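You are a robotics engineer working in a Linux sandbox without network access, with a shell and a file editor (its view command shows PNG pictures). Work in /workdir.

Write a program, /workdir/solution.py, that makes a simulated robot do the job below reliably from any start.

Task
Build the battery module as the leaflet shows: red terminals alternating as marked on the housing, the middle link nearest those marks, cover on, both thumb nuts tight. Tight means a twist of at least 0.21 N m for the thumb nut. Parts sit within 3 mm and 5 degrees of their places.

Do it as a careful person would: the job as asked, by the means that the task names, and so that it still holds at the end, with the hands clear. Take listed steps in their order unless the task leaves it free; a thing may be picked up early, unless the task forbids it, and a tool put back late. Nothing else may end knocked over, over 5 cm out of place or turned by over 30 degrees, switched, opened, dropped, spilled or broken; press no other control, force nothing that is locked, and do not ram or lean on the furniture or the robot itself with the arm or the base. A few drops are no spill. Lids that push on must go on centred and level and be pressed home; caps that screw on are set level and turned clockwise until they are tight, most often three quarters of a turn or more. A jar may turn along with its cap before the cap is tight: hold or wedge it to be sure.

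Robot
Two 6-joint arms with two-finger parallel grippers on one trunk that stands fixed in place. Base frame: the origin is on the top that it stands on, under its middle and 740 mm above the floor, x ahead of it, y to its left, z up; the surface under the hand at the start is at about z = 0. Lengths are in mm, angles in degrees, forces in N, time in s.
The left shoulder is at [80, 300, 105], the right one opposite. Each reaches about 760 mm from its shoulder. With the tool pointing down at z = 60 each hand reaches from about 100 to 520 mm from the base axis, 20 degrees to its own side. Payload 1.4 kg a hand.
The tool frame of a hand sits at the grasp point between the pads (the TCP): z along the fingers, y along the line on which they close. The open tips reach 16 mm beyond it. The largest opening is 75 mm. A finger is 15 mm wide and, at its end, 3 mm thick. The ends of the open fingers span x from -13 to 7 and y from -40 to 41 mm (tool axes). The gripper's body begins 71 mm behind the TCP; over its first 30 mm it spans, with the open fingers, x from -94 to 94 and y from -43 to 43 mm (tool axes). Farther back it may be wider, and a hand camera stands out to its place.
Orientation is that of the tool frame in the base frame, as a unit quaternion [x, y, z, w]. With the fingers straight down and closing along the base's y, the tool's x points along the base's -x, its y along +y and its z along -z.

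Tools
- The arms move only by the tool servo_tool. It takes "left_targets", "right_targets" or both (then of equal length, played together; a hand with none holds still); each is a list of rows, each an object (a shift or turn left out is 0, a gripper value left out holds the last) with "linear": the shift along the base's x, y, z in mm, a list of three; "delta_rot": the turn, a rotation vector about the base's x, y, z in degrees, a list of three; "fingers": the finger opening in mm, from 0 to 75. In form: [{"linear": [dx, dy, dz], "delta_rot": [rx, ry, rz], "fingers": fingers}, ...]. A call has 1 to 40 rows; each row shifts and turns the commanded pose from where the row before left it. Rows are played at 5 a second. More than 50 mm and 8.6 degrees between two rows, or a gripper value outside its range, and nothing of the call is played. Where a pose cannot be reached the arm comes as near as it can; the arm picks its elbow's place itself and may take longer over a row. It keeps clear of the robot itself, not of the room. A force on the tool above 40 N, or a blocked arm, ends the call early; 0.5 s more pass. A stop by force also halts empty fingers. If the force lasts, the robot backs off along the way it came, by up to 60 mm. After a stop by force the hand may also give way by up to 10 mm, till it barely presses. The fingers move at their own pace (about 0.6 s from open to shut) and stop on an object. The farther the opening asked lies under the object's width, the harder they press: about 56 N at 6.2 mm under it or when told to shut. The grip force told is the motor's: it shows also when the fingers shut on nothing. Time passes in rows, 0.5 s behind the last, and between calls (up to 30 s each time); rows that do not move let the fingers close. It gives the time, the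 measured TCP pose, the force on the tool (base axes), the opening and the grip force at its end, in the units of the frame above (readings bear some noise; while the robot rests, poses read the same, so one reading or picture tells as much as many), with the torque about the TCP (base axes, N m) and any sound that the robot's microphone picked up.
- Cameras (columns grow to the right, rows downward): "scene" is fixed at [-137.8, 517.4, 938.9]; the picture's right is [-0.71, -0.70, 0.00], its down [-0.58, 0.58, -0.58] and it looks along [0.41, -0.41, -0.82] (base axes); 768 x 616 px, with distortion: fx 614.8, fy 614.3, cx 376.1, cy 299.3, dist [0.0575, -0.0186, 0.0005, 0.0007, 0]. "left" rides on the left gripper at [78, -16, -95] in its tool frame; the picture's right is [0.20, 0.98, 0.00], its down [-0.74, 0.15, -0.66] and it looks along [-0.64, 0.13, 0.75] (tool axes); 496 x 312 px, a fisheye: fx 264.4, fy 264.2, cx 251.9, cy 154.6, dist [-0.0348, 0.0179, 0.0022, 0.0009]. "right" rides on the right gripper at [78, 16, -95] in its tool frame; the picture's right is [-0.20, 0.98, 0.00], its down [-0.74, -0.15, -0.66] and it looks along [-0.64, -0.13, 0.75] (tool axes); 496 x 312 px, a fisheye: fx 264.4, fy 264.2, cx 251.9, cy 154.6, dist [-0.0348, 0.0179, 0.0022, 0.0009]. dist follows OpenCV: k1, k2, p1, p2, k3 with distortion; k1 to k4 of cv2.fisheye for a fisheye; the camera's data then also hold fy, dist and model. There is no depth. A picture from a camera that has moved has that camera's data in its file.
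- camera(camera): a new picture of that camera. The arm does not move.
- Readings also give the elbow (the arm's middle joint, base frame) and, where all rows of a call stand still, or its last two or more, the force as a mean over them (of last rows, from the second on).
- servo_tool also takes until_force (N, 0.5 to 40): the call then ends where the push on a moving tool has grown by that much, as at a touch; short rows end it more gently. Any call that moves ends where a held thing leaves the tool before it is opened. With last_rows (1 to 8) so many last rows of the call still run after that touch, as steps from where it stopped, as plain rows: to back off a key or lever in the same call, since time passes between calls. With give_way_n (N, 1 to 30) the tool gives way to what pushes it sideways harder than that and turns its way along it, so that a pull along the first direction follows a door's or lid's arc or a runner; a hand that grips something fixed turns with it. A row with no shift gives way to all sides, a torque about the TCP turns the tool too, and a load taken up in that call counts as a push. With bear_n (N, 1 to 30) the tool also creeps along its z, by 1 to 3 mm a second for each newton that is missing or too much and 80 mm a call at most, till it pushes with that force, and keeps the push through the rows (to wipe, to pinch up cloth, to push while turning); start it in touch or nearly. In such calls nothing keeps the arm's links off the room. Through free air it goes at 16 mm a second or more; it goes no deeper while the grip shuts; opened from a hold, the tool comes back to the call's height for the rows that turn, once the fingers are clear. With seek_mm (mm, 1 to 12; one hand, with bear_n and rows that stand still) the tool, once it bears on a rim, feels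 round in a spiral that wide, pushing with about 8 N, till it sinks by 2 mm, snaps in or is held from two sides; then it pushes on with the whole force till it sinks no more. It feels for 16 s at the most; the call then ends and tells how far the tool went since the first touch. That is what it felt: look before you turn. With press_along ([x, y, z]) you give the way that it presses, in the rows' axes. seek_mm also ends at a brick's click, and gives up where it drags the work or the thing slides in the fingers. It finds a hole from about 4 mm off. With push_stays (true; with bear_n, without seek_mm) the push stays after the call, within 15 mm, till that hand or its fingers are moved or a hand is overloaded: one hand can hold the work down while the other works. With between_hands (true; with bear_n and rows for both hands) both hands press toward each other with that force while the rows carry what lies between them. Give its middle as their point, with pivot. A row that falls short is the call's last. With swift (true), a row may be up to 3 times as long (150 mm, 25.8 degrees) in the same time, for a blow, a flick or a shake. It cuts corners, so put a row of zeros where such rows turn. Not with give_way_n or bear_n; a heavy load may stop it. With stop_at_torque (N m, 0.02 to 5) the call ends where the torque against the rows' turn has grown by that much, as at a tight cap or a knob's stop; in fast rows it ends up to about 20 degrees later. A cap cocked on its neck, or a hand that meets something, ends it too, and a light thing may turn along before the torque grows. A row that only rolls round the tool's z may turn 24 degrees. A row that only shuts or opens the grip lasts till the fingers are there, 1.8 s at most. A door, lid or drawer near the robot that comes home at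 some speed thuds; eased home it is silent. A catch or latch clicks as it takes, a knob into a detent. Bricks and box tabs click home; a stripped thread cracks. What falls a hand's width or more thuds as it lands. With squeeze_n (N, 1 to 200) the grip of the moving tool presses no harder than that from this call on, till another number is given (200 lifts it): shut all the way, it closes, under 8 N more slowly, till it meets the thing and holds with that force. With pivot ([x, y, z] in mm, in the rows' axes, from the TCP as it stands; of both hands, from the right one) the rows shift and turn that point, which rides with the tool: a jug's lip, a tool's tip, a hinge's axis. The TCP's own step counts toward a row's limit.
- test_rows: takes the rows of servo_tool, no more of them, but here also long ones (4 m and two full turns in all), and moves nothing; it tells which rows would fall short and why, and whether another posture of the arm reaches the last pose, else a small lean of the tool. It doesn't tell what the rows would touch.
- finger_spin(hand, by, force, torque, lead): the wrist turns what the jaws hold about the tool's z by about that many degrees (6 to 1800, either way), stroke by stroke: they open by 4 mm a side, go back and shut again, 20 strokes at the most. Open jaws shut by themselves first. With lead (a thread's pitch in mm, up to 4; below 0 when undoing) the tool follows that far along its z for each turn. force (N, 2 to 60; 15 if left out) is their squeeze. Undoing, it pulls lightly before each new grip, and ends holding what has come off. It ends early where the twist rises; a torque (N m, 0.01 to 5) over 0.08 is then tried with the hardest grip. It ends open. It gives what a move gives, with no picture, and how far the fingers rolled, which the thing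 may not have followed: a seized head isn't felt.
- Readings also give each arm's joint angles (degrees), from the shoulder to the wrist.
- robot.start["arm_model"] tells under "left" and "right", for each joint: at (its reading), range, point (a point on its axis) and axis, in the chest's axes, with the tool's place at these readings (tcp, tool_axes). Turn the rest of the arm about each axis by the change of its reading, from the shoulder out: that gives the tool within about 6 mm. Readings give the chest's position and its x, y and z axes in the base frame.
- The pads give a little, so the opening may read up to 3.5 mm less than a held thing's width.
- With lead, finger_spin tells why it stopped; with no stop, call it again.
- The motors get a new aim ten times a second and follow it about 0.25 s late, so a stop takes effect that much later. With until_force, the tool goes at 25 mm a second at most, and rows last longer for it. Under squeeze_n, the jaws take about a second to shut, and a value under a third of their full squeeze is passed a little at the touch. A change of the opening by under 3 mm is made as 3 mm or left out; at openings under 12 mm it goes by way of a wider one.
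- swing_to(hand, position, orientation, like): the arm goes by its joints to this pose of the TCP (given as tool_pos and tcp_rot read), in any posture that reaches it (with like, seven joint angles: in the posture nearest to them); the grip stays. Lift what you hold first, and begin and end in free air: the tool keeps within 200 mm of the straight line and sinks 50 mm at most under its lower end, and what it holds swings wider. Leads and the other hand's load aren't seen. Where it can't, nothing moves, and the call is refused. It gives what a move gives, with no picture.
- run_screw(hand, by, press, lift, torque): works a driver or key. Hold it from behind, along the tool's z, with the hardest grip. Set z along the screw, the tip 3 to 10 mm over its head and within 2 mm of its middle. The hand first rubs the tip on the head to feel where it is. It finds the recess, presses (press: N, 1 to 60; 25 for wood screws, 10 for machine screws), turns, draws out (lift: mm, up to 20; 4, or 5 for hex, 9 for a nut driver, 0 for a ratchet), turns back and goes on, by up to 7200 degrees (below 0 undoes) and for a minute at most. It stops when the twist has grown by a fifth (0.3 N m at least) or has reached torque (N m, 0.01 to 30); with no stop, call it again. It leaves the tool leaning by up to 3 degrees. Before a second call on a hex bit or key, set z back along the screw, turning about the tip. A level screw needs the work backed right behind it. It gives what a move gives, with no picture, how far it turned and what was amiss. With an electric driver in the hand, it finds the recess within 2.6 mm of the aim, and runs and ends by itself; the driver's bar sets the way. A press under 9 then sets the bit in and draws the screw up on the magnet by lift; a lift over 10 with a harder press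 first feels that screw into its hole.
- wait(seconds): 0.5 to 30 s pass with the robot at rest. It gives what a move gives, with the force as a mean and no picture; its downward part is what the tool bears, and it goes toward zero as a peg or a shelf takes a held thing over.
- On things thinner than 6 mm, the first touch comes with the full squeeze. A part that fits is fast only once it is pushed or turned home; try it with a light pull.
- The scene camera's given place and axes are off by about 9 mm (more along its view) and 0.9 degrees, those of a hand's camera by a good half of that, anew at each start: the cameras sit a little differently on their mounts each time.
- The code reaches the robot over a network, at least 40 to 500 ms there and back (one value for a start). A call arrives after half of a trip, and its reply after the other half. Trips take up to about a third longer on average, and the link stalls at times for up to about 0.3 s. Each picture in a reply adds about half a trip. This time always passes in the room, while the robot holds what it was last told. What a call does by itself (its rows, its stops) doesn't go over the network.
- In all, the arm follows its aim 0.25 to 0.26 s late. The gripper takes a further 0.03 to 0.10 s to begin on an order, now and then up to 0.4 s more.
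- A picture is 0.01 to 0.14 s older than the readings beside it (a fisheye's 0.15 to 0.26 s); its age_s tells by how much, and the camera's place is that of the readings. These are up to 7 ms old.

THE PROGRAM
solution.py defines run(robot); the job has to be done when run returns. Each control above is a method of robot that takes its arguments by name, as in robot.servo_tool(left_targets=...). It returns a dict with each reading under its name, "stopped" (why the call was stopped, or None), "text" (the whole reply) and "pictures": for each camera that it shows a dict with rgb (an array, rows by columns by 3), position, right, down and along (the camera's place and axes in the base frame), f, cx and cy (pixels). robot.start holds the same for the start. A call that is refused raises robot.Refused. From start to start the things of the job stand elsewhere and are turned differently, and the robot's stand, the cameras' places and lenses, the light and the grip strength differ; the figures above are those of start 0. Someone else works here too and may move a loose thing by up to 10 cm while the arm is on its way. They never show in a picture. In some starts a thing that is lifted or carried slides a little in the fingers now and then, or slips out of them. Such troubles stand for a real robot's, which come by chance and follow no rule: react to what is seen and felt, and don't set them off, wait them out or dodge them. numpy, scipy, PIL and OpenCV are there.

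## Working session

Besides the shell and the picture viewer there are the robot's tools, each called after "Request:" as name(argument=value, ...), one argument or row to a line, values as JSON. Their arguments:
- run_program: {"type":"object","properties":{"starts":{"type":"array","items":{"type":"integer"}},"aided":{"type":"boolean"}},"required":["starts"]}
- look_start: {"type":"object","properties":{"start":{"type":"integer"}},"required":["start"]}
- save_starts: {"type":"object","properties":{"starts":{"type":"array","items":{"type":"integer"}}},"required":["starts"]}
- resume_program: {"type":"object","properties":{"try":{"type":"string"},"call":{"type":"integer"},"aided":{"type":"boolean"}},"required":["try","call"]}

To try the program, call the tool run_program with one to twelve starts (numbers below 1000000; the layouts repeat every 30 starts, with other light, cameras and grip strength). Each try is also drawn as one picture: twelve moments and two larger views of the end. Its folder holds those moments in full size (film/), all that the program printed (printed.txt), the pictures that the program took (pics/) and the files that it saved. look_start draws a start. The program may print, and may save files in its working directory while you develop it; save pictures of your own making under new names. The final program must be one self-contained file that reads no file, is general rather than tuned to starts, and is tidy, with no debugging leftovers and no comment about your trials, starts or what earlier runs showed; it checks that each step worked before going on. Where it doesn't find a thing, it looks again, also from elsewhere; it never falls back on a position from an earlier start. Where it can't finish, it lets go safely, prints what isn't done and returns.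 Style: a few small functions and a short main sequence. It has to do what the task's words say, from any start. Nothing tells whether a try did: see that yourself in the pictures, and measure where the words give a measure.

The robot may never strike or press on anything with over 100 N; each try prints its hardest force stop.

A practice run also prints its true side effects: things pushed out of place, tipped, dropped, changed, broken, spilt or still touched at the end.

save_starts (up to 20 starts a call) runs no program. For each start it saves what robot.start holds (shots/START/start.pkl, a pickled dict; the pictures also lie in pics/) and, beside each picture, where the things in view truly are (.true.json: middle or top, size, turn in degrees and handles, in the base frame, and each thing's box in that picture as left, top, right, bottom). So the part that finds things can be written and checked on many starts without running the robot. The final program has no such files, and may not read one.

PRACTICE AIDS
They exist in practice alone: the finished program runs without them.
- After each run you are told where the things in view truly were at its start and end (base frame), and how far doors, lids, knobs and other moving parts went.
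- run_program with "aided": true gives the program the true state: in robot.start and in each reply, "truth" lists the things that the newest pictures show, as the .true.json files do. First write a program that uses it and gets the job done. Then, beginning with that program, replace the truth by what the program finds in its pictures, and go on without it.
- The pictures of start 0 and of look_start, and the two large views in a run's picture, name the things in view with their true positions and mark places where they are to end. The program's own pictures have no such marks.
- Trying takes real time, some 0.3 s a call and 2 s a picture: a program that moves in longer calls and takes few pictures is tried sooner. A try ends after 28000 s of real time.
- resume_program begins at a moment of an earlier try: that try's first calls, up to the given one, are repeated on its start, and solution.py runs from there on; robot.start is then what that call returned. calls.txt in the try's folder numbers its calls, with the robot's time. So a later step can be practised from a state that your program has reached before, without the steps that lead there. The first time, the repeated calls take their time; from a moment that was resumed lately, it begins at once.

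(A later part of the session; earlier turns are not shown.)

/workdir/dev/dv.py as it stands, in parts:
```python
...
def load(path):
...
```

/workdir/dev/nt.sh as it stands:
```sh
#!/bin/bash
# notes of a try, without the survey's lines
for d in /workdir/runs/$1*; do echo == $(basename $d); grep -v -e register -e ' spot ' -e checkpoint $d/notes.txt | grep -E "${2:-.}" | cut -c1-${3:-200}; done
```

```bash
cd /workdir/dev; cat > t49.py <<'E'
import pickle,sys,glob,numpy as np
for d in sorted(glob.glob('/workdir/runs/%s*/log.pkl'%sys.argv[1])):
    L=pickle.load(open(d,'rb'))
    for k,(n,kw,r) in enumerate(L):
        v=[v for m,v in r.items() if 'out of reach' in m]
        if v:
            s='left' if 'left_targets' in kw else 'right'
            print(d.split('/')[-2],k,s,len(kw[s+'_targets']),v[0][:150],r[s+'_joint angles'],r[s+'_tool_pos'])
E
python3 t49.py 027; python3 - <<'E'
import pickle
L=pickle.load(open('/workdir/runs/027_start112/log.pkl','rb'))
for k in range(325,362):
    n,kw,r=L[k]
    print(k,n,kw.get('camera',''),[len(v) for m,v in kw.items() if 'targets' in m],r.get('left_tool_pos'),r.get('left_grip_width'),[(t['centre'],t['yaw'],t['tilt']) for t in r.get('truth',[]) if t['centre'][0]>540 and 'cell' in t['name']])
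E
```

```text
027_start110 380 left 14 row 6 (row 6: the arm would meet the other arm; short by 5.0 mm and 2.0 degrees) [51.8, 17.6, 0.0, 74.7, 76.9, 67.5, -61.0] [267.9, -9.5, 165.2]
027_start110 382 left 5 row 2 (row 2: the arm would meet the other arm; short by 4.0 mm and 0.0 degrees) [51.8, 18.3, 0.0, 73.5, 78.1, 67.6, -61.7] [268.2, -9.6, 165.4]
027_start112 349 left 15 row 2 (row 2: the arm would meet the other arm; short by 4.0 mm and 1.0 degrees) [4.8, 22.1, 0.0, 107.5, -9.7, 122.2, 15.6] [581.3, 335.1, 92.9]
027_start112 352 left 5 row 1 (row 1: the arm would meet the other arm; short by 14.0 mm and 1.0 degrees) [4.8, 22.1, 0.0, 107.6, -9.7, 122.2, 15.6] [581.0, 334.9, 92.6]
027_start98 138 left 2 row 1 (row 1: the arm can't take that pose from this posture; short by 0.0 mm and 3.0 degrees) [17.6, -2.0, 0.0, 108.7, 49.4, 97.5, 17.4] [369.3, 211.3, 118.7]
027_start98 224 left 2 row 1 (row 1: the arm can't take that pose from this posture; short by 0.0 mm and 3.0 degrees) [24.0, 0.7, 0.0, 105.5, 50.2, 99.8, 23.0] [370.2, 174.3, 121.7]
027_start98 276 left 38 row 24 (row 24: joint 4 at its end (1 is at the shoulder); short by 20.0 mm and 5.0 degrees) [26.4, -7.1, 0.0, 49.3, 89.8, 104.0, 56.6] [306.5, 183.1, 407.4]
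027_start98 351 left 40 row 22 (row 22: joint 4 at its end (1 is at the shoulder); short by 4.0 mm and 3.0 degrees) [44.8, 26.5, 0.0, 35.4, 87.1, 88.3, -11.8] [355.2, 12.0, 281.6]
027_start99 335 left 28 row 26 (row 26: the arm would meet the robot's body; short by 6.0 mm and 0.0 degrees) [86.2, 35.1, 0.0, 69.1, 48.8, 104.5, 36.0] [110.5, -200.1, 88.4]
027_start99 338 left 11 row 3 (row 3: the arm would meet the robot's body; short by 20.0 mm and 3.0 degrees) [86.1, 35.1, 0.0, 69.6, 47.8, 104.5, 35.7] [111.2, -201.2, 86.2]
325 servo_tool  [1] [591.0, 347.2, 82.1] 59.4 [([596.0, 347.0, 54.0], -143.0, 0)]
326 servo_tool  [2] [591.0, 347.3, 82.2] 71.4 [([596.0, 347.0, 54.0], -143.0, 0)]
327 servo_tool  [5] [577.0, 348.1, 101.8] 71.4 [([596.0, 347.0, 54.0], -143.0, 0)]
328 servo_tool  [5] [562.4, 348.9, 121.0] 71.4 [([596.0, 347.0, 54.0], -143.0, 0)]
329 servo_tool  [11] [563.2, 348.6, 123.5] 71.4 [([596.0, 347.0, 54.0], -143.0, 0)]
330 servo_tool  [13] [563.4, 348.8, 124.2] 71.4 [([596.0, 347.0, 54.0], -143.0, 0)]
331 servo_tool  [2] [563.5, 348.8, 124.3] 75.0 [([596.0, 347.0, 54.0], -143.0, 0)]
332 servo_tool  [11] [552.5, 346.4, 122.1] 75.0 [([596.0, 347.0, 54.0], -143.0, 0)]
333 camera left [] None None [([596.0, 347.0, 54.0], -143.0, 0)]
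334 servo_tool  [18] [574.3, 347.7, 98.0] 75.0 [([596.0, 347.0, 54.0], -143.0, 0)]
335 camera left [] None None [([596.0, 347.0, 54.0], -143.0, 0)]
336 servo_tool  [16] [587.3, 347.6, 88.9] 75.0 [([596.0, 347.0, 54.0], -143.0, 0)]
337 servo_tool  [15] [593.4, 348.3, 85.1] 75.0 [([596.0, 347.0, 54.0], -143.0, 0)]
338 servo_tool  [2] [593.5, 348.2, 85.1] 59.6 [([596.0, 348.0, 54.0], -143.0, 0)]
339 servo_tool  [1] [593.4, 348.2, 85.1] 59.6 [([596.0, 348.0, 54.0], -143.0, 0)]
340 servo_tool  [2] [593.3, 348.7, 84.8] 71.6 [([596.0, 348.0, 54.0], -143.0, 0)]
341 servo_tool  [5] [581.0, 348.7, 106.8] 71.6 [([596.0, 348.0, 54.0], -143.0, 0)]
342 servo_tool  [5] [568.4, 347.8, 128.2] 71.6 [([596.0, 348.0, 54.0], -143.0, 0)]
343 servo_tool  [11] [567.6, 346.0, 129.2] 71.6 [([596.0, 348.0, 54.0], -143.0, 0)]
344 servo_tool  [36] [567.5, 346.0, 129.5] 71.6 [([596.0, 348.0, 54.0], -143.0, 0)]
345 servo_tool  [2] [567.4, 346.4, 129.5] 74.5 [([596.0, 348.0, 54.0], -143.0, 0)]
346 servo_tool  [27] [536.6, 345.0, 101.5] 74.5 [([596.0, 348.0, 54.0], -143.0, 0)]
347 camera left [] None None [([596.0, 348.0, 54.0], -143.0, 0)]
348 servo_tool  [23] [581.6, 335.3, 93.1] 74.5 [([596.0, 348.0, 54.0], -143.0, 0)]
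349 servo_tool  [15] [581.3, 335.1, 92.9] 74.5 [([596.0, 348.0, 54.0], -143.0, 0)]
350 servo_tool  [1] [581.2, 335.1, 92.8] 74.5 [([596.0, 348.0, 54.0], -143.0, 0)]
351 servo_tool  [2] [581.1, 335.1, 92.7] 74.5 [([596.0, 348.0, 54.0], -143.0, 0)]
352 servo_tool  [5] [581.0, 334.9, 92.6] 74.5 [([596.0, 348.0, 54.0], -143.0, 0)]
353 servo_tool  [13] [580.5, 334.3, 91.3] 74.5 [([596.0, 348.0, 54.0], -143.0, 0)]
354 servo_tool  [2] [580.3, 334.7, 91.3] 55.9 [([596.0, 348.0, 54.0], -142.0, 0)]
355 servo_tool  [40] [539.1, 391.7, 125.9] 55.6 [([544.0, 396.0, 77.0], 135.0, 20)]
356 servo_tool  [5] [561.5, 370.7, 120.5] 55.6 [([567.0, 373.0, 71.0], 132.0, 18)]
357 camera left [] None None [([567.0, 373.0, 71.0], 132.0, 18)]
358 servo_tool  [1] [561.7, 370.6, 120.6] 55.6 [([568.0, 373.0, 71.0], 132.0, 18)]
359 servo_tool  [2] [569.8, 370.7, 128.3] 67.6 [([592.0, 327.0, 13.0], 124.0, 90)]
360 servo_tool  [11] [563.4, 369.3, 123.3] 67.6 [([592.0, 327.0, 13.0], 124.0, 90)]
361 servo_tool  [13] [481.1, 339.4, 209.1] 67.6 [([592.0, 327.0, 13.0], 124.0, 90)]
```

```bash
cd /workdir/runs/027_start112; grep ' spot cell' notes.txt | cut -c1-120; python3 - <<'E'
import cv2,numpy as np
ims=[cv2.imread('v%03d_loc.jpg'%k) for k in (203,216,230,347)]
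ims=[cv2.resize(i,None,fx=.75,fy=.75,interpolation=cv2.INTER_AREA) for i in ims]
cv2.imwrite('/tmp/s.png',np.vstack([np.hstack(ims[:2]),np.hstack(ims[2:])]))
E
```

```text
[25 c45 r52] spot cell [591.9 334.4 0 0 0 174.1] 0.39 3
[25 c45 r53] spot cell [272.2 239.1 0 0 0 -4.7] 0.75 3
[25 c45 r54] spot cell [163.9 40.9 0 0 0 158.4] 0.69 3
[25 c45 r54] spot cell [209.8 369.8 0 0 0 -117.5] 0.15 3
[25 c45 r55] spot cell [686.1 341 0 0 0 117.9] 0.08 2
[25 c45 r55] spot cell [662.3 355.5 0 0 0 74.2] 0.20 3
[25 c45 r56] spot cell [214.4 393.9 0 0 0 -90.8] 0.28 2
[25 c45 r56] spot cell [667.9 452.2 0 0 0 -29.7] 0.03 3
[25 c45 r57] spot cell [283.8 284.7 0 0 0 157.7] 0.05 3
[29 c68 r96] spot cell [592.3 335.5 0 0 0 164.7] 0.36 3
[29 c68 r97] spot cell [162.8 368 0 0 0 -91.9] 0.51 3
[29 c68 r98] spot cell [163.6 41.2 0 0 0 158.7] 0.78 3
[29 c68 r98] spot cell [232.8 430.8 0 0 0 94.8] 0.01 3
[306 c852 r768] spot cell [576.7 350.7 0 0 0 122.6] 0.38 1
[306 c852 r768] spot cell [623.4 340.9 0 0 0 123 ] 0.37 1
[315 c876 r784] spot cell [596.2 343.1 0 0 0 179.2] 0.43 1
[315 c876 r784] spot cell [619.3 359.4 0 0 0 91.5] 0.02 1
[315 c876 r784] spot cell [659.2 341.2 0 0 0 103.7] 0.01 1
[362 c1018 r900] spot cell [567.7 357 0 0 0 128 ] 0.16 1
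[364 c1024 r905] spot cell [562.7 354.8 0 0 0 128.6] 0.13 2
[364 c1024 r906] spot cell [586.7 306.9 0 0 0 -141.4] 0.14 2
[369 c1041 r919] spot cell [565.2 337.4 0 0 0 -141.4] 0.17 3
[373 c1050 r927] spot cell [566.7 358.6 0 0 0 128.1] 0.17 3
[377 c1061 r938] spot cell [565.2 338.4 0 0 0 -140 ] 0.19 3
[377 c1061 r940] spot cell [596.3 298.8 0 0 0 39.1] 0.11 3
[377 c1061 r941] spot cell [500.2 275.8 0 0 0 -30 ] 0.03 3
[381 c1072 r954] spot cell [565.2 338.4 0 0 0 -140 ] 0.19 3
[385 c1082 r966] spot cell [565.2 338.4 0 0 0 -140 ] 0.19 3
[389 c1096 r978] spot cell [565.2 338.4 0 0 0 -140 ] 0.19 3
[393 c1110 r991] spot cell [566.5 358.5 0 0 0 -51.9] 0.17 3
[393 c1110 r992] spot cell [106.8 -548.3 0 0 0 85.9] 0.12 2
[397 c1122 r1002] spot cell [566.5 358.5 0 0 0 -51.9] 0.17 3
[397 c1122 r1002] spot cell [65.1 -547.4 0 0 0 70.1] 0.08 3
[397 c1122 r1003] spot cell [83.9 -521.4 0 0 0 -28.5] 0.04 3
[401 c1134 r1016] spot cell [566.5 358.5 0 0 0 -51.9] 0.17 3
[401 c1134 r1018] spot cell [69.7 -542.4 0 0 0 83.4] 0.07 3
[401 c1134 r1019] spot cell [88.8 -519.9 0 0 0 -176.2] 0.06 3
[401 c1134 r1020] spot cell [39.8 -619 0 0 0 -49.2] 0.05 3
```

View /tmp/s.png

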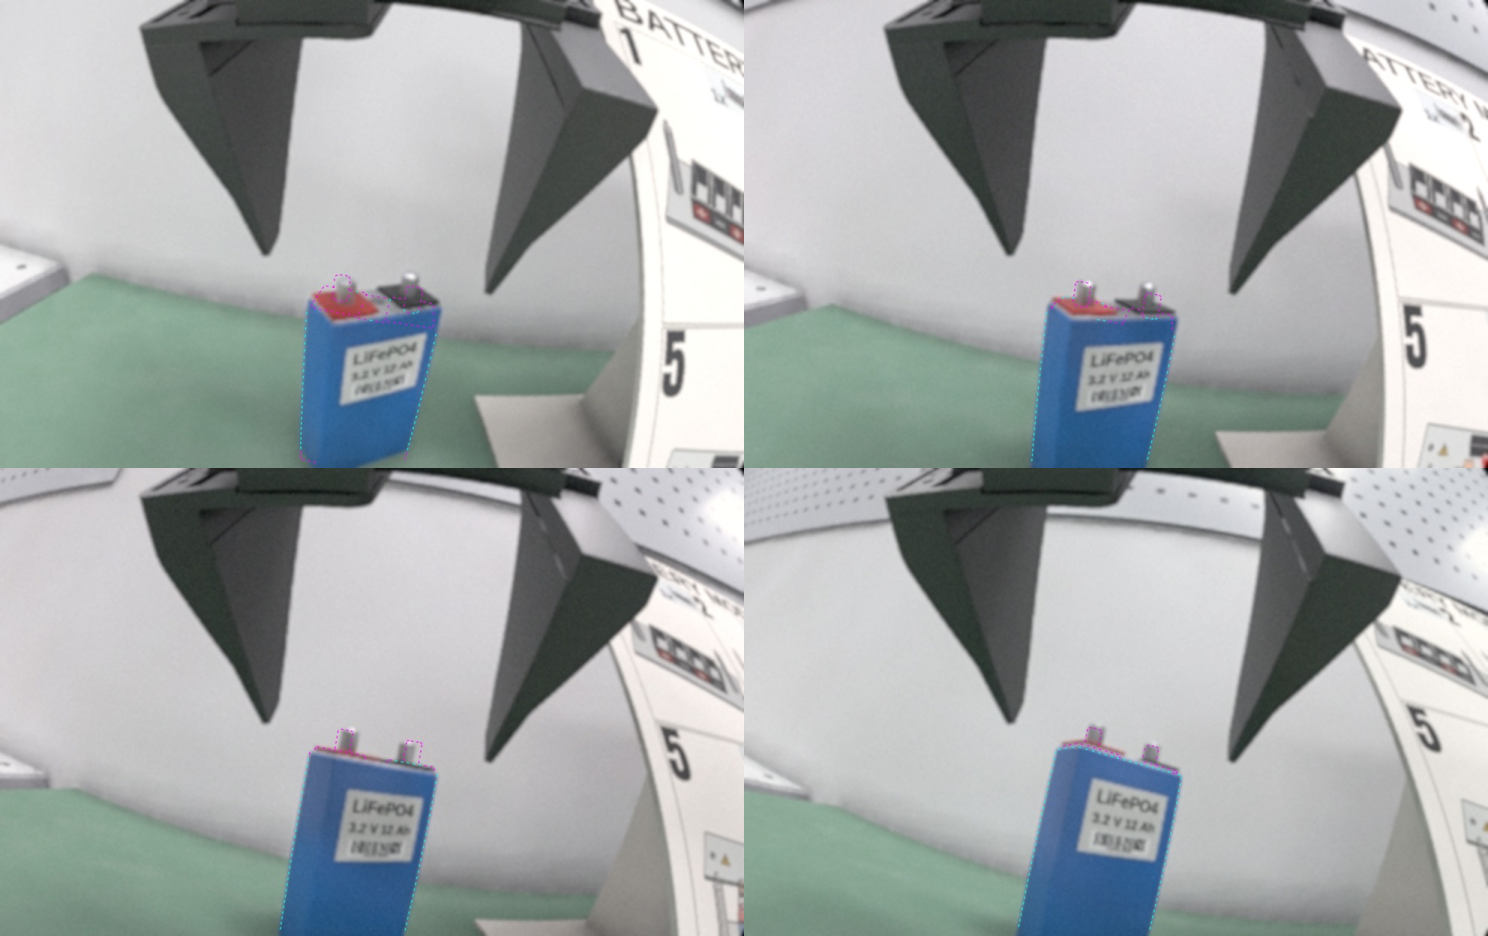

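```bash
cd /workdir/dev; python3 - <<'E'
import pickle
L=pickle.load(open('/workdir/runs/027_start98/log.pkl','rb'))
for k in (137,138,276): print(k,str(L[k][1])[:150],L[k][2]['text'][:700],'\n')
L=pickle.load(open('/workdir/runs/027_start110/log.pkl','rb'))
for k in (380,): print(k,L[k][2]['text'][:500],'\n')
E
./nt.sh 027_start98 'MOVE|MISH|tap|rubbed|placed' 130 | head -120
```

```text
137 {'left_targets': [{'linear': [np.float64(-1.3246102913857385), np.float64(0.09912618384103666), np.float64(-3.332499955508837)], 'delta_rot': [np.floa clock: 443.7
left_tool_pos: [369.9, 209.2, 118.8]
left_tcp_rot: [-0.012, 0.976, -0.005, 0.218]
left_contact_force: [3.6, -1.1, -1.1]
left_moment: [0.0, 0.1, -0.05]
left_grip_width: 25.8
left_grasp_force: 51.3
left_joint angles: [17.6, -2.1, 0.0, 108.8, 49.0, 97.1, 17.5]
left_elbow: [70.0, 297.1, 369.2]
right_tool_pos: [486.1, 64.1, 201.9]
right_tcp_rot: [0.452, 0.774, 0.377, -0.232]
right_contact_force: [-5.0, -2.2, -1.3]
right_moment: [-0.05, -0.07, -0.01]
right_grip_width: 75.1
right_grasp_force: 0.1
right_joint angles: [24.9, 48.1, 0.0, 42.9, 61.5, 43.3, 97.6]
right_elbow: [256.0, -209.1, 281.9]
left joints allow a turn about the tool's z of: [140.0, -100.0]
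chest position: [-0.0, -0.2, 1 

138 {'left_targets': [{'fingers': 36}, {}], 'squeeze_n': 200} clock: 445.8
left_tool_pos: [369.3, 211.3, 118.7]
left_tcp_rot: [-0.012, 0.976, 0.0, 0.216]
left_contact_force: [-0.8, 1.0, 0.4]
left_mean force: [-0.61, 0.54, 0.08]
left_moment: [-0.09, -0.07, -0.04]
left_grip_width: 35.7
left_grasp_force: 0.1
left_joint angles: [17.6, -2.0, 0.0, 108.7, 49.4, 97.5, 17.4]
left_elbow: [70.0, 297.1, 369.2]
left hand out of reach, approached as far as the arm can: row 1 (row 1: the arm can't take that pose from this posture; short by 0.0 mm and 3.0 degrees)
right_tool_pos: [486.2, 64.2, 201.8]
right_tcp_rot: [0.452, 0.774, 0.377, -0.232]
right_contact_force: [-4.0, -1.3, -0.3]
right_mean force: [-5.1, -1.64, -0.79]
right_moment: [-0.02, -0.06, 0.0]
right_grip_w 

276 {'left_targets': [{'linear': [np.float64(-2.116308927909131), np.float64(-0.5887754243610743), np.float64(-1.2338510146256283)], 'delta_rot': [np.floa clock: 907.3
left_tool_pos: [306.5, 183.1, 407.4]
left_tcp_rot: [-0.285, 0.862, -0.184, 0.376]
left_contact_force: [-0.9, 2.6, -11.3]
left_moment: [-0.12, 0.0, -0.03]
left_grip_width: 25.8
left_grasp_force: 51.0
left_joint angles: [26.4, -7.1, 0.0, 49.3, 89.8, 104.0, 56.6]
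left_elbow: [49.0, 306.3, 367.0]
left hand out of reach, approached as far as the arm can: row 24 (row 24: joint 4 at its end (1 is at the shoulder); short by 20.0 mm and 5.0 degrees)
right_tool_pos: [495.1, -120.3, 210.9]
right_tcp_rot: [-0.534, 0.814, -0.099, 0.204]
right_contact_force: [-4.3, -3.3, -3.7]
right_moment: [0.09, -0.02, 0.01]
right_grip_width: 65.8
right_grasp_force: 0.0
right_joint angles: [29.1, 37.7, 0.0, 

380 clock: 1136.8
left_tool_pos: [267.9, -9.5, 165.2]
left_tcp_rot: [0.823, 0.525, -0.187, 0.108]
left_contact_force: [-7.4, 6.0, -12.1]
left_moment: [-0.23, -0.06, 0.09]
left_grip_width: 26.7
left_grasp_force: 57.1
left_joint angles: [51.8, 17.6, 0.0, 74.7, 76.9, 67.5, -61.0]
left_elbow: [122.0, 222.0, 357.0]
left hand out of reach, approached as far as the arm can: row 6 (row 6: the arm would meet the other arm; short by 5.0 mm and 2.0 degrees)
right_tool_pos: [403.4, -10.9, 216.2]
right_tcp_rot:  

== 027_start98
[25 c50 r90] MOVE separator left (72,90,38) 60 0 0 0 -6.73 [468 -68.5 8 0 0 -120.4] [366.9 190.9 16 0 0 -88.5]
[48 c152 r163] tap 0 [1.3 0.5 42.6 -0.1 0 0 ] [0 0 0 0 0 0.]
[54 c164 r176] placed True [0 -0.3 -0.6 -0.4 0.1 0.1]
[54 c164 r176] MOVE separator left (72,90,38) 60 0 0 0 -7.25 [445.2 -103.9 8 0 0 -120.9] [367.9 152.6 16 0 0 -88.5]
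[73 c237 r233] tap 0 [0.3 0.5 45.1 0.2 -0.2 0 ] [0 0 0 0 0 -0.]
[79 c249 r247] placed True [-0.7 0.1 0.8 0 0.6 0.6]
[79 c249 r247] MOVE separator left (72,90,42) 60 0 0 0 -8.08 [424.2 -140.8 8 0 0 -121 ] [368.9 114.3 16 0 0 -88.5]
[106 c355 r340] tap 0 [-0.5 0 43.4 -0.1 0.1 0 ] [0 0 0 0 0 0.]
[112 c367 r352] placed True [-0.1 -0.4 -0.3 -0.4 0.3 0.1]
[112 c367 r358] MOVE cell left (89,90,30) 60 0 0 17 -7.75 [507.1 460.7 0 0 0 -74.6] [366.4 210 16 0 0 -88.5]
[135 c436 r419] tap 0 [0.1 -0.5 43.4 -0.1 0.1 -0.1] [0 0 0 0 0 0.]
[141 c449 r431] placed True [1 -0.2 -0.3 0 -0.6 0.3]
[141 c449 r433] MOVE cell left (85,0,46) 60 0 0 0 -13.80 [324.3 442 0 0 0 31.3] [368.4 133.5 16 0 0 -88.5]
[167 c530 r496] tap 0 [0.4 -0.4 43.6 -0.2 0 -0.1] [0 0 0 0 0 0.]
[173 c542 r508] placed True [0.1 -0.6 -0.6 -0.1 -0.5 -0.8]
[173 c542 r510] MOVE cell right (85,180,30) 60 0 0 0 -13.69 [7.4 131 0 0 0 -16.5] [148.5 -44.2 0 0 0 -27.5]
[194 c628 r575] MOVE cell left (89,270,30) 60 0 0 17 -7.09 [148.5 -44.2 0 0 0 -27.5] [367.4 171.8 16 0 0 91.5]
[221 c713 r645] tap 0 [0.6 0.2 45.1 0 -0.2 0 ] [0 0 0 0 0 0.]
[227 c727 r657] placed True [0.5 0.6 -0.1 0.2 -0.2 -0.1]
[227 c727 r660] MOVE cell left (89,270,10) 30 -24 0 0 -14.76 [151.8 299.7 0 0 0 151.7] [153.2 64.1 0 0 0 22 ]
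[232 c750 r675] MISHAP the cell is no longer where it was
[239 c769 r689] MOVE cell left (89,90,-2) 30 0 0 0 -17.59 [158.7 311.8 0 0 0 -31.4] [256.2 408.8 0 0 0 -173.3]
[262 c853 r748] MOVE cell left (89,270,30) 60 0 0 17 -9.70 [256.2 408.8 0 0 0 -173.3] [369.4 95.2 16 0 0 91.5]
[276 c907 r784] MISHAP a move fell short
[289 c947 r825] tap 0 [0.6 0.3 43.6 0.1 -0.1 0 ] [0 0 0 0 0 -0.]
[295 c959 r837] placed True [-0.3 0.4 0.2 0.4 0.3 -0.3]
[295 c959 r849] MOVE link left (15,90,22) 60 0 0 0 -6.23 [338.5 -89.1 0 0 0 79 ] [382.9 191.3 114 0 0 91.5]
[314 c1034 r909] tap 0 [0.1 0.2 14.5 -0.1 -0.1 0.1] [0 0.2 0 0 0 0.2]
[320 c1045 r928] placed True [-0.3 0.6 0.6 0.3 0.4 1.9]
[320 c1045 r935] MOVE link left (15,90,22) 60 0 0 0 -6.13 [177.7 -164.9 0 0 0 15.1] [384.9 114.7 114 0 0 91.5]
[342 c1132 r1016] tap 0 [-0.6 -0.6 14.5 0.1 -0.1 -0.1] [-0.1 -0.1 0 0 0 0 ]
[348 c1143 r1033] placed True [0.7 -1 0.3 -0.9 0 0.7]
[348 c1143 r1034] MOVE link left (15,90,18) 60 0 0 0 -7.00 [269.6 -100.6 0 0 0 135.6] [351.9 152.2 114 0 0 -88.5]
[351 c1163 r1052] MISHAP a move fell short
[354 c1169 r1057] MOVE link left (14,0,34) 60 0 0 0 -9.64 [269.6 -100.6 0 0 0 135.6] [351.9 152.2 114 0 0 91.5]
[375 c1252 r1139] tap 0 [0.1 -0.1 16 0 0.2 0 ] [0.2 0.2 0 0 0 -0.1]
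[381 c1263 r1156] placed True [-0.2 0.1 1.2 -0.2 -1.8 -0.3]
[381 c1263 r1165] MOVE cover left (19,90,26) 60 0 0 0 -3.36 [247.4 158.5 0 0 0 -87.8] [367.9 152.6 132.5 0 0 -88.5]
[401 c1346 r1235] tap 0 [-0.3 0 21 -0.1 0 0 ] [0 0 0 0 0 -0.]
[407 c1358 r1254] placed True [-0.4 0.5 -0.1 -0.2 -0.2 -0.1]
[407 c1358 r1268] MOVE nut left (15,0,26) 60 0 0 0 -5.90 [242.7 -21.4 0 0 0 3.8] [365.3 255.1 137.5 0 0 91.5]
[425 c1437 r1343] tap 0 [0 -0.1 16.3 0.1 -0.2 -0.1] [0 0 0 0 0 -0.]
[427 c1445 r1353] rubbed 4 [0.4 -1.1 10.6 -0.9 -0.1 0.3] [-6.1 0.3 -0.4]
[428 c1450 r1360] rubbed 4 [-0.8 -5 10.8 -1.2 -0.1 0.3] [-4 -1 0.8]
[429 c1454 r1367] rubbed 4 [-1 -6.6 10.8 -1 -0.1 0.1] [-7.3 -0.1 0.1]
[431 c1462 r1375] tap 1 [0.2 -1.3 15.8 0 0 0 ] [0 0 0 0 0 -0.]
[433 c1470 r1386] rubbed 4 [1.2 0 10.6 -0.6 -0.3 0 ] [-6.7 0.1 0.5]
[434 c1474 r1393] rubbed 4 [0.4 -4.7 10.9 -0.9 -0.1 -0.1] [-6.6 0.2 -1 ]
[435 c1478 r1400] rubbed 4 [-0.4 -5.3 10.9 -0.7 0.3 0.1] [-6.8 -0.4 0.5]
[439 c1490 r1416] tap 2 [0.3 1.3 14.7 0.6 0 -0.2] [0 0 0 0 0 -0.]
[441 c1498 r1427] rubbed 4 [0.5 -1.2 11.1 -0.9 -0.3 0.3] [-6.7 0.4 -0.6]
[442 c1503 r1433] rubbed 4 [0.1 -3.8 11 -1.1 -0.1 0.3] [-5.8 0.1 -0.5]
[443 c1507 r1439] rubbed 4 [2.5 -1.3 6.1 0 -0.5 0.6] [-9.2 1 -4.2]
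[760 c2149 r2234] placed True [2.5 -0.5 -0.2 -0.5 0.3 0.3]
[760 c2149 r2237] MOVE nut left (15,0,34) 60 0 0 0 -7.65 [478.8 378.4 0 0 0 -1.5] [370.6 50.2 137.5 0 0 1.5]
[780 c2226 r2303] tap 0 [0.1 0.1 16.7 0 0 0.1] [0 0 0 0 0 0.]
[782 c2235 r2315] rubbed 4 [1 0.3 5.5 -0.2 -0.1 0.3] [0.8 -4.5 0.6]
[1243 c3084 r3518] placed True [0.2 -1 -0.4 0.9 0.1 -0.1]
```

```bash
cd /workdir/dev; python3 - <<'E'
import pickle
for run,ks in (('027_start98',(276,351)),('027_start99',(335,)),('023_start62',(559,567)),('023_start80',(345,352))):
  L=pickle.load(open('/workdir/runs/%s/log.pkl'%run,'rb'))
  for k in ks:
    s='left' if 'left_targets' in L[k][1] else 'right'
    print(run,k,[(len(L[j][1].get(s+'_targets',[])),L[j][2].get(s+'_tool_pos')) for j in range(k,k+5)])
E
./nt.sh 027_start92 'MOVE|MISH' 150 | tail -14;  ./nt.sh 027_start98 'stroke|stop|step 96' 110 | head -70 | awk '{printf "%s %s %s %s %s %s| ", $4,$5,$(NF-1),$NF,"",""} END{print ""}' | cut -c1-2500
```

```text
027_start98 276 [(38, [306.5, 183.1, 407.4]), (1, [306.5, 183.4, 407.4]), (11, [303.2, 180.6, 421.7]), (12, [375.2, 90.1, 226.3]), (0, [375.0, 89.6, 225.5])]
027_start98 351 [(40, [355.2, 12.0, 281.6]), (1, [355.2, 12.2, 280.0]), (2, [355.2, 12.1, 279.9]), (11, [344.4, 10.9, 265.5]), (2, [344.2, 11.0, 265.6])]
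027_start99 335 [(28, [110.5, -200.1, 88.4]), (1, [110.4, -201.0, 88.5]), (2, [110.5, -200.4, 86.3]), (11, [111.2, -201.2, 86.2]), (0, [112.1, -200.8, 84.9])]
023_start62 559 [(18, [149.7, -322.6, 76.4]), (1, [149.9, -322.8, 76.3]), (2, [149.8, -322.7, 76.3]), (5, [156.1, -330.4, 94.3]), (11, [161.0, -331.7, 95.0])]
023_start62 567 [(18, [153.5, -315.4, 71.4]), (1, [153.5, -315.4, 71.3]), (2, [153.9, -314.8, 70.7]), (5, [160.2, -321.6, 88.7]), (5, [166.5, -328.3, 107.7])]
023_start80 345 [(18, [214.0, -210.4, 69.1]), (1, [214.8, -209.9, 68.8]), (2, [214.7, -209.9, 68.7]), (11, [218.8, -212.5, 65.2]), (2, [218.8, -212.4, 65.3])]
023_start80 352 [(18, [217.9, -208.2, 59.8]), (1, [218.5, -207.6, 59.9]), (2, [218.4, -207.6, 59.8]), (11, [221.4, -209.8, 55.1]), (2, [222.1, -209.6, 55.0])]
[146 c445 r459] MOVE cell right (89,270,30) 60 0 0 17 -9.29 [468.3 -13.1 0 0 0 82.7] [370.4 -77.9 16 0 0 89.6]
[177 c541 r543] MOVE cell left (85,0,46) 60 0 0 0 -9.90 [362.2 256.1 0 0 0 -26.8] [370.6 -39.6 16 0 0 -90.4]
[203 c620 r623] MOVE link right (14,0,26) 60 0 0 0 -5.22 [353.6 -336.5 0 0 0 135.8] [354.2 -96.9 114 0 0 -90.4]
[229 c710 r693] MOVE link right (15,90,18) 60 0 0 0 -5.75 [339.5 -407.7 0 0 0 33.3] [385.9 -135.4 114 0 0 89.6]
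[251 c779 r762] MOVE link left (14,0,38) 60 0 12 0 -14.47 [149.2 -294.7 0 0 0 104.1] [386.5 -58.8 114 0 0 89.6]
[251 c779 r766] MISHAP the right arm finds no place to look from
[254 c804 r793] MOVE link left (14,0,42) 60 0 12 0 -18.06 [149.2 -294.7 0 0 0 104.1] [386.5 -58.8 114 0 0 89.6]
[254 c804 r800] MISHAP the right arm finds no place to look from
[257 c829 r828] MOVE link left (14,0,50) 60 0 12 0 -20.67 [149.2 -294.7 0 0 0 104.1] [386.5 -58.8 114 0 0 89.6]
[257 c829 r834] MISHAP the right arm finds no place to look from
[260 c857 r872] MOVE link right (14,0,-18) 30 0 12 0 -22.32 [149.2 -294.7 0 0 0 104.1] [386.5 -58.8 114 0 0 89.6]
[283 c944 r958] MOVE cover right (19,90,26) 60 0 0 0 -3.37 [152.1 -71.3 0 0 0 126.9] [370.2 -97 132.5 0 0 89.6]
[309 c1031 r1065] MOVE nut right (15,0,26) 60 0 0 0 -4.62 [260.5 -256.4 0 0 0 -0.4] [369.4 -199.5 137.5 0 0 89.6]
[642 c1748 r2013] MOVE nut left (15,0,38) 60 0 0 0 -8.07 [433.1 173.5 0 0 0 0.5] [371 5.5 137.5 0 0 14.6]
  == 027_start98  | stroke 1 0.10 27.50  | stroke 2 0.12 25.80  | stroke 3 0.10 25.80  | stroke 4 0.12 25.80  | stroke 5 0.11 25.80  | stop stopped pose i  | stroke 6 -0.14 25.50  | step 96 0.08 26.40  | stop stopped pose i  | stroke 8 -0.15 25.50  | step 96 0.08 25.20  | stroke 10 0.10 25.80  | stroke 11 0.12 25.80  | stroke 12 0.07 25.80  | stroke 13 0.09 25.80  | stop stopped pose i  | stroke 14 -0.14 25.50  | step 96 0.13 27.00  | stroke 16 0.14 26.10  | stop stopped pose i  | stroke 17 -0.08 25.50  | step 96 0.10 26.70  | stroke 19 0.10 27.50  | stroke 20 0.11 27.30  | stroke 21 0.11 26.10  | stroke 22 0.11 25.80  | stroke 23 0.11 25.80  | stop stopped pose i  | stroke 24 -0.19 25.50  | step 96 0.09 25.50  | stop stopped pose i  | stroke 26 -0.07 26.70  | stop stopped pose i  | stroke 1 -0.16 25.50  | step 96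 0.10 27.30  | stroke 3 0.14 27.30  | stop stopped pose i  | stroke 4 -0.14 25.50  | step 96 0.07 25.50  | stop stopped pose i  | stroke 6 -0.12 25.80  | step 96 0.09 27.30  | stroke 8 0.08 26.10  | stop stopped pose i  | stroke 9 -0.14 25.50  | step 96 0.14 27.50  | stroke 11 0.14 27.30  | stop stopped pose i  | stroke 12 -0.15 25.50  | step 96 0.09 25.50  | stroke 14 0.08 26.10  | stop stopped commanded pose  | stroke 15 -0.16 26.70  | step 96 0.11 27.30  | stroke 17 0.08 27.30  | stroke 18 0.10 26.10  | stroke 19 0.12 26.10  | stop stopped commanded pose  | stroke 20 -0.13 25.80  | step 96 0.09 27.30  | stroke 22 0.14 27.30  | stop stopped commanded pose  | stroke 23 -0.13 25.50  | step 96 0.10 25.50  | stroke 25 0.09 26.10  | stroke 26 0.11 25.80  | stroke 27 0.11 26.10  | stop stopped commanded pose  | stroke 28 -0.14 25.50  | 
```

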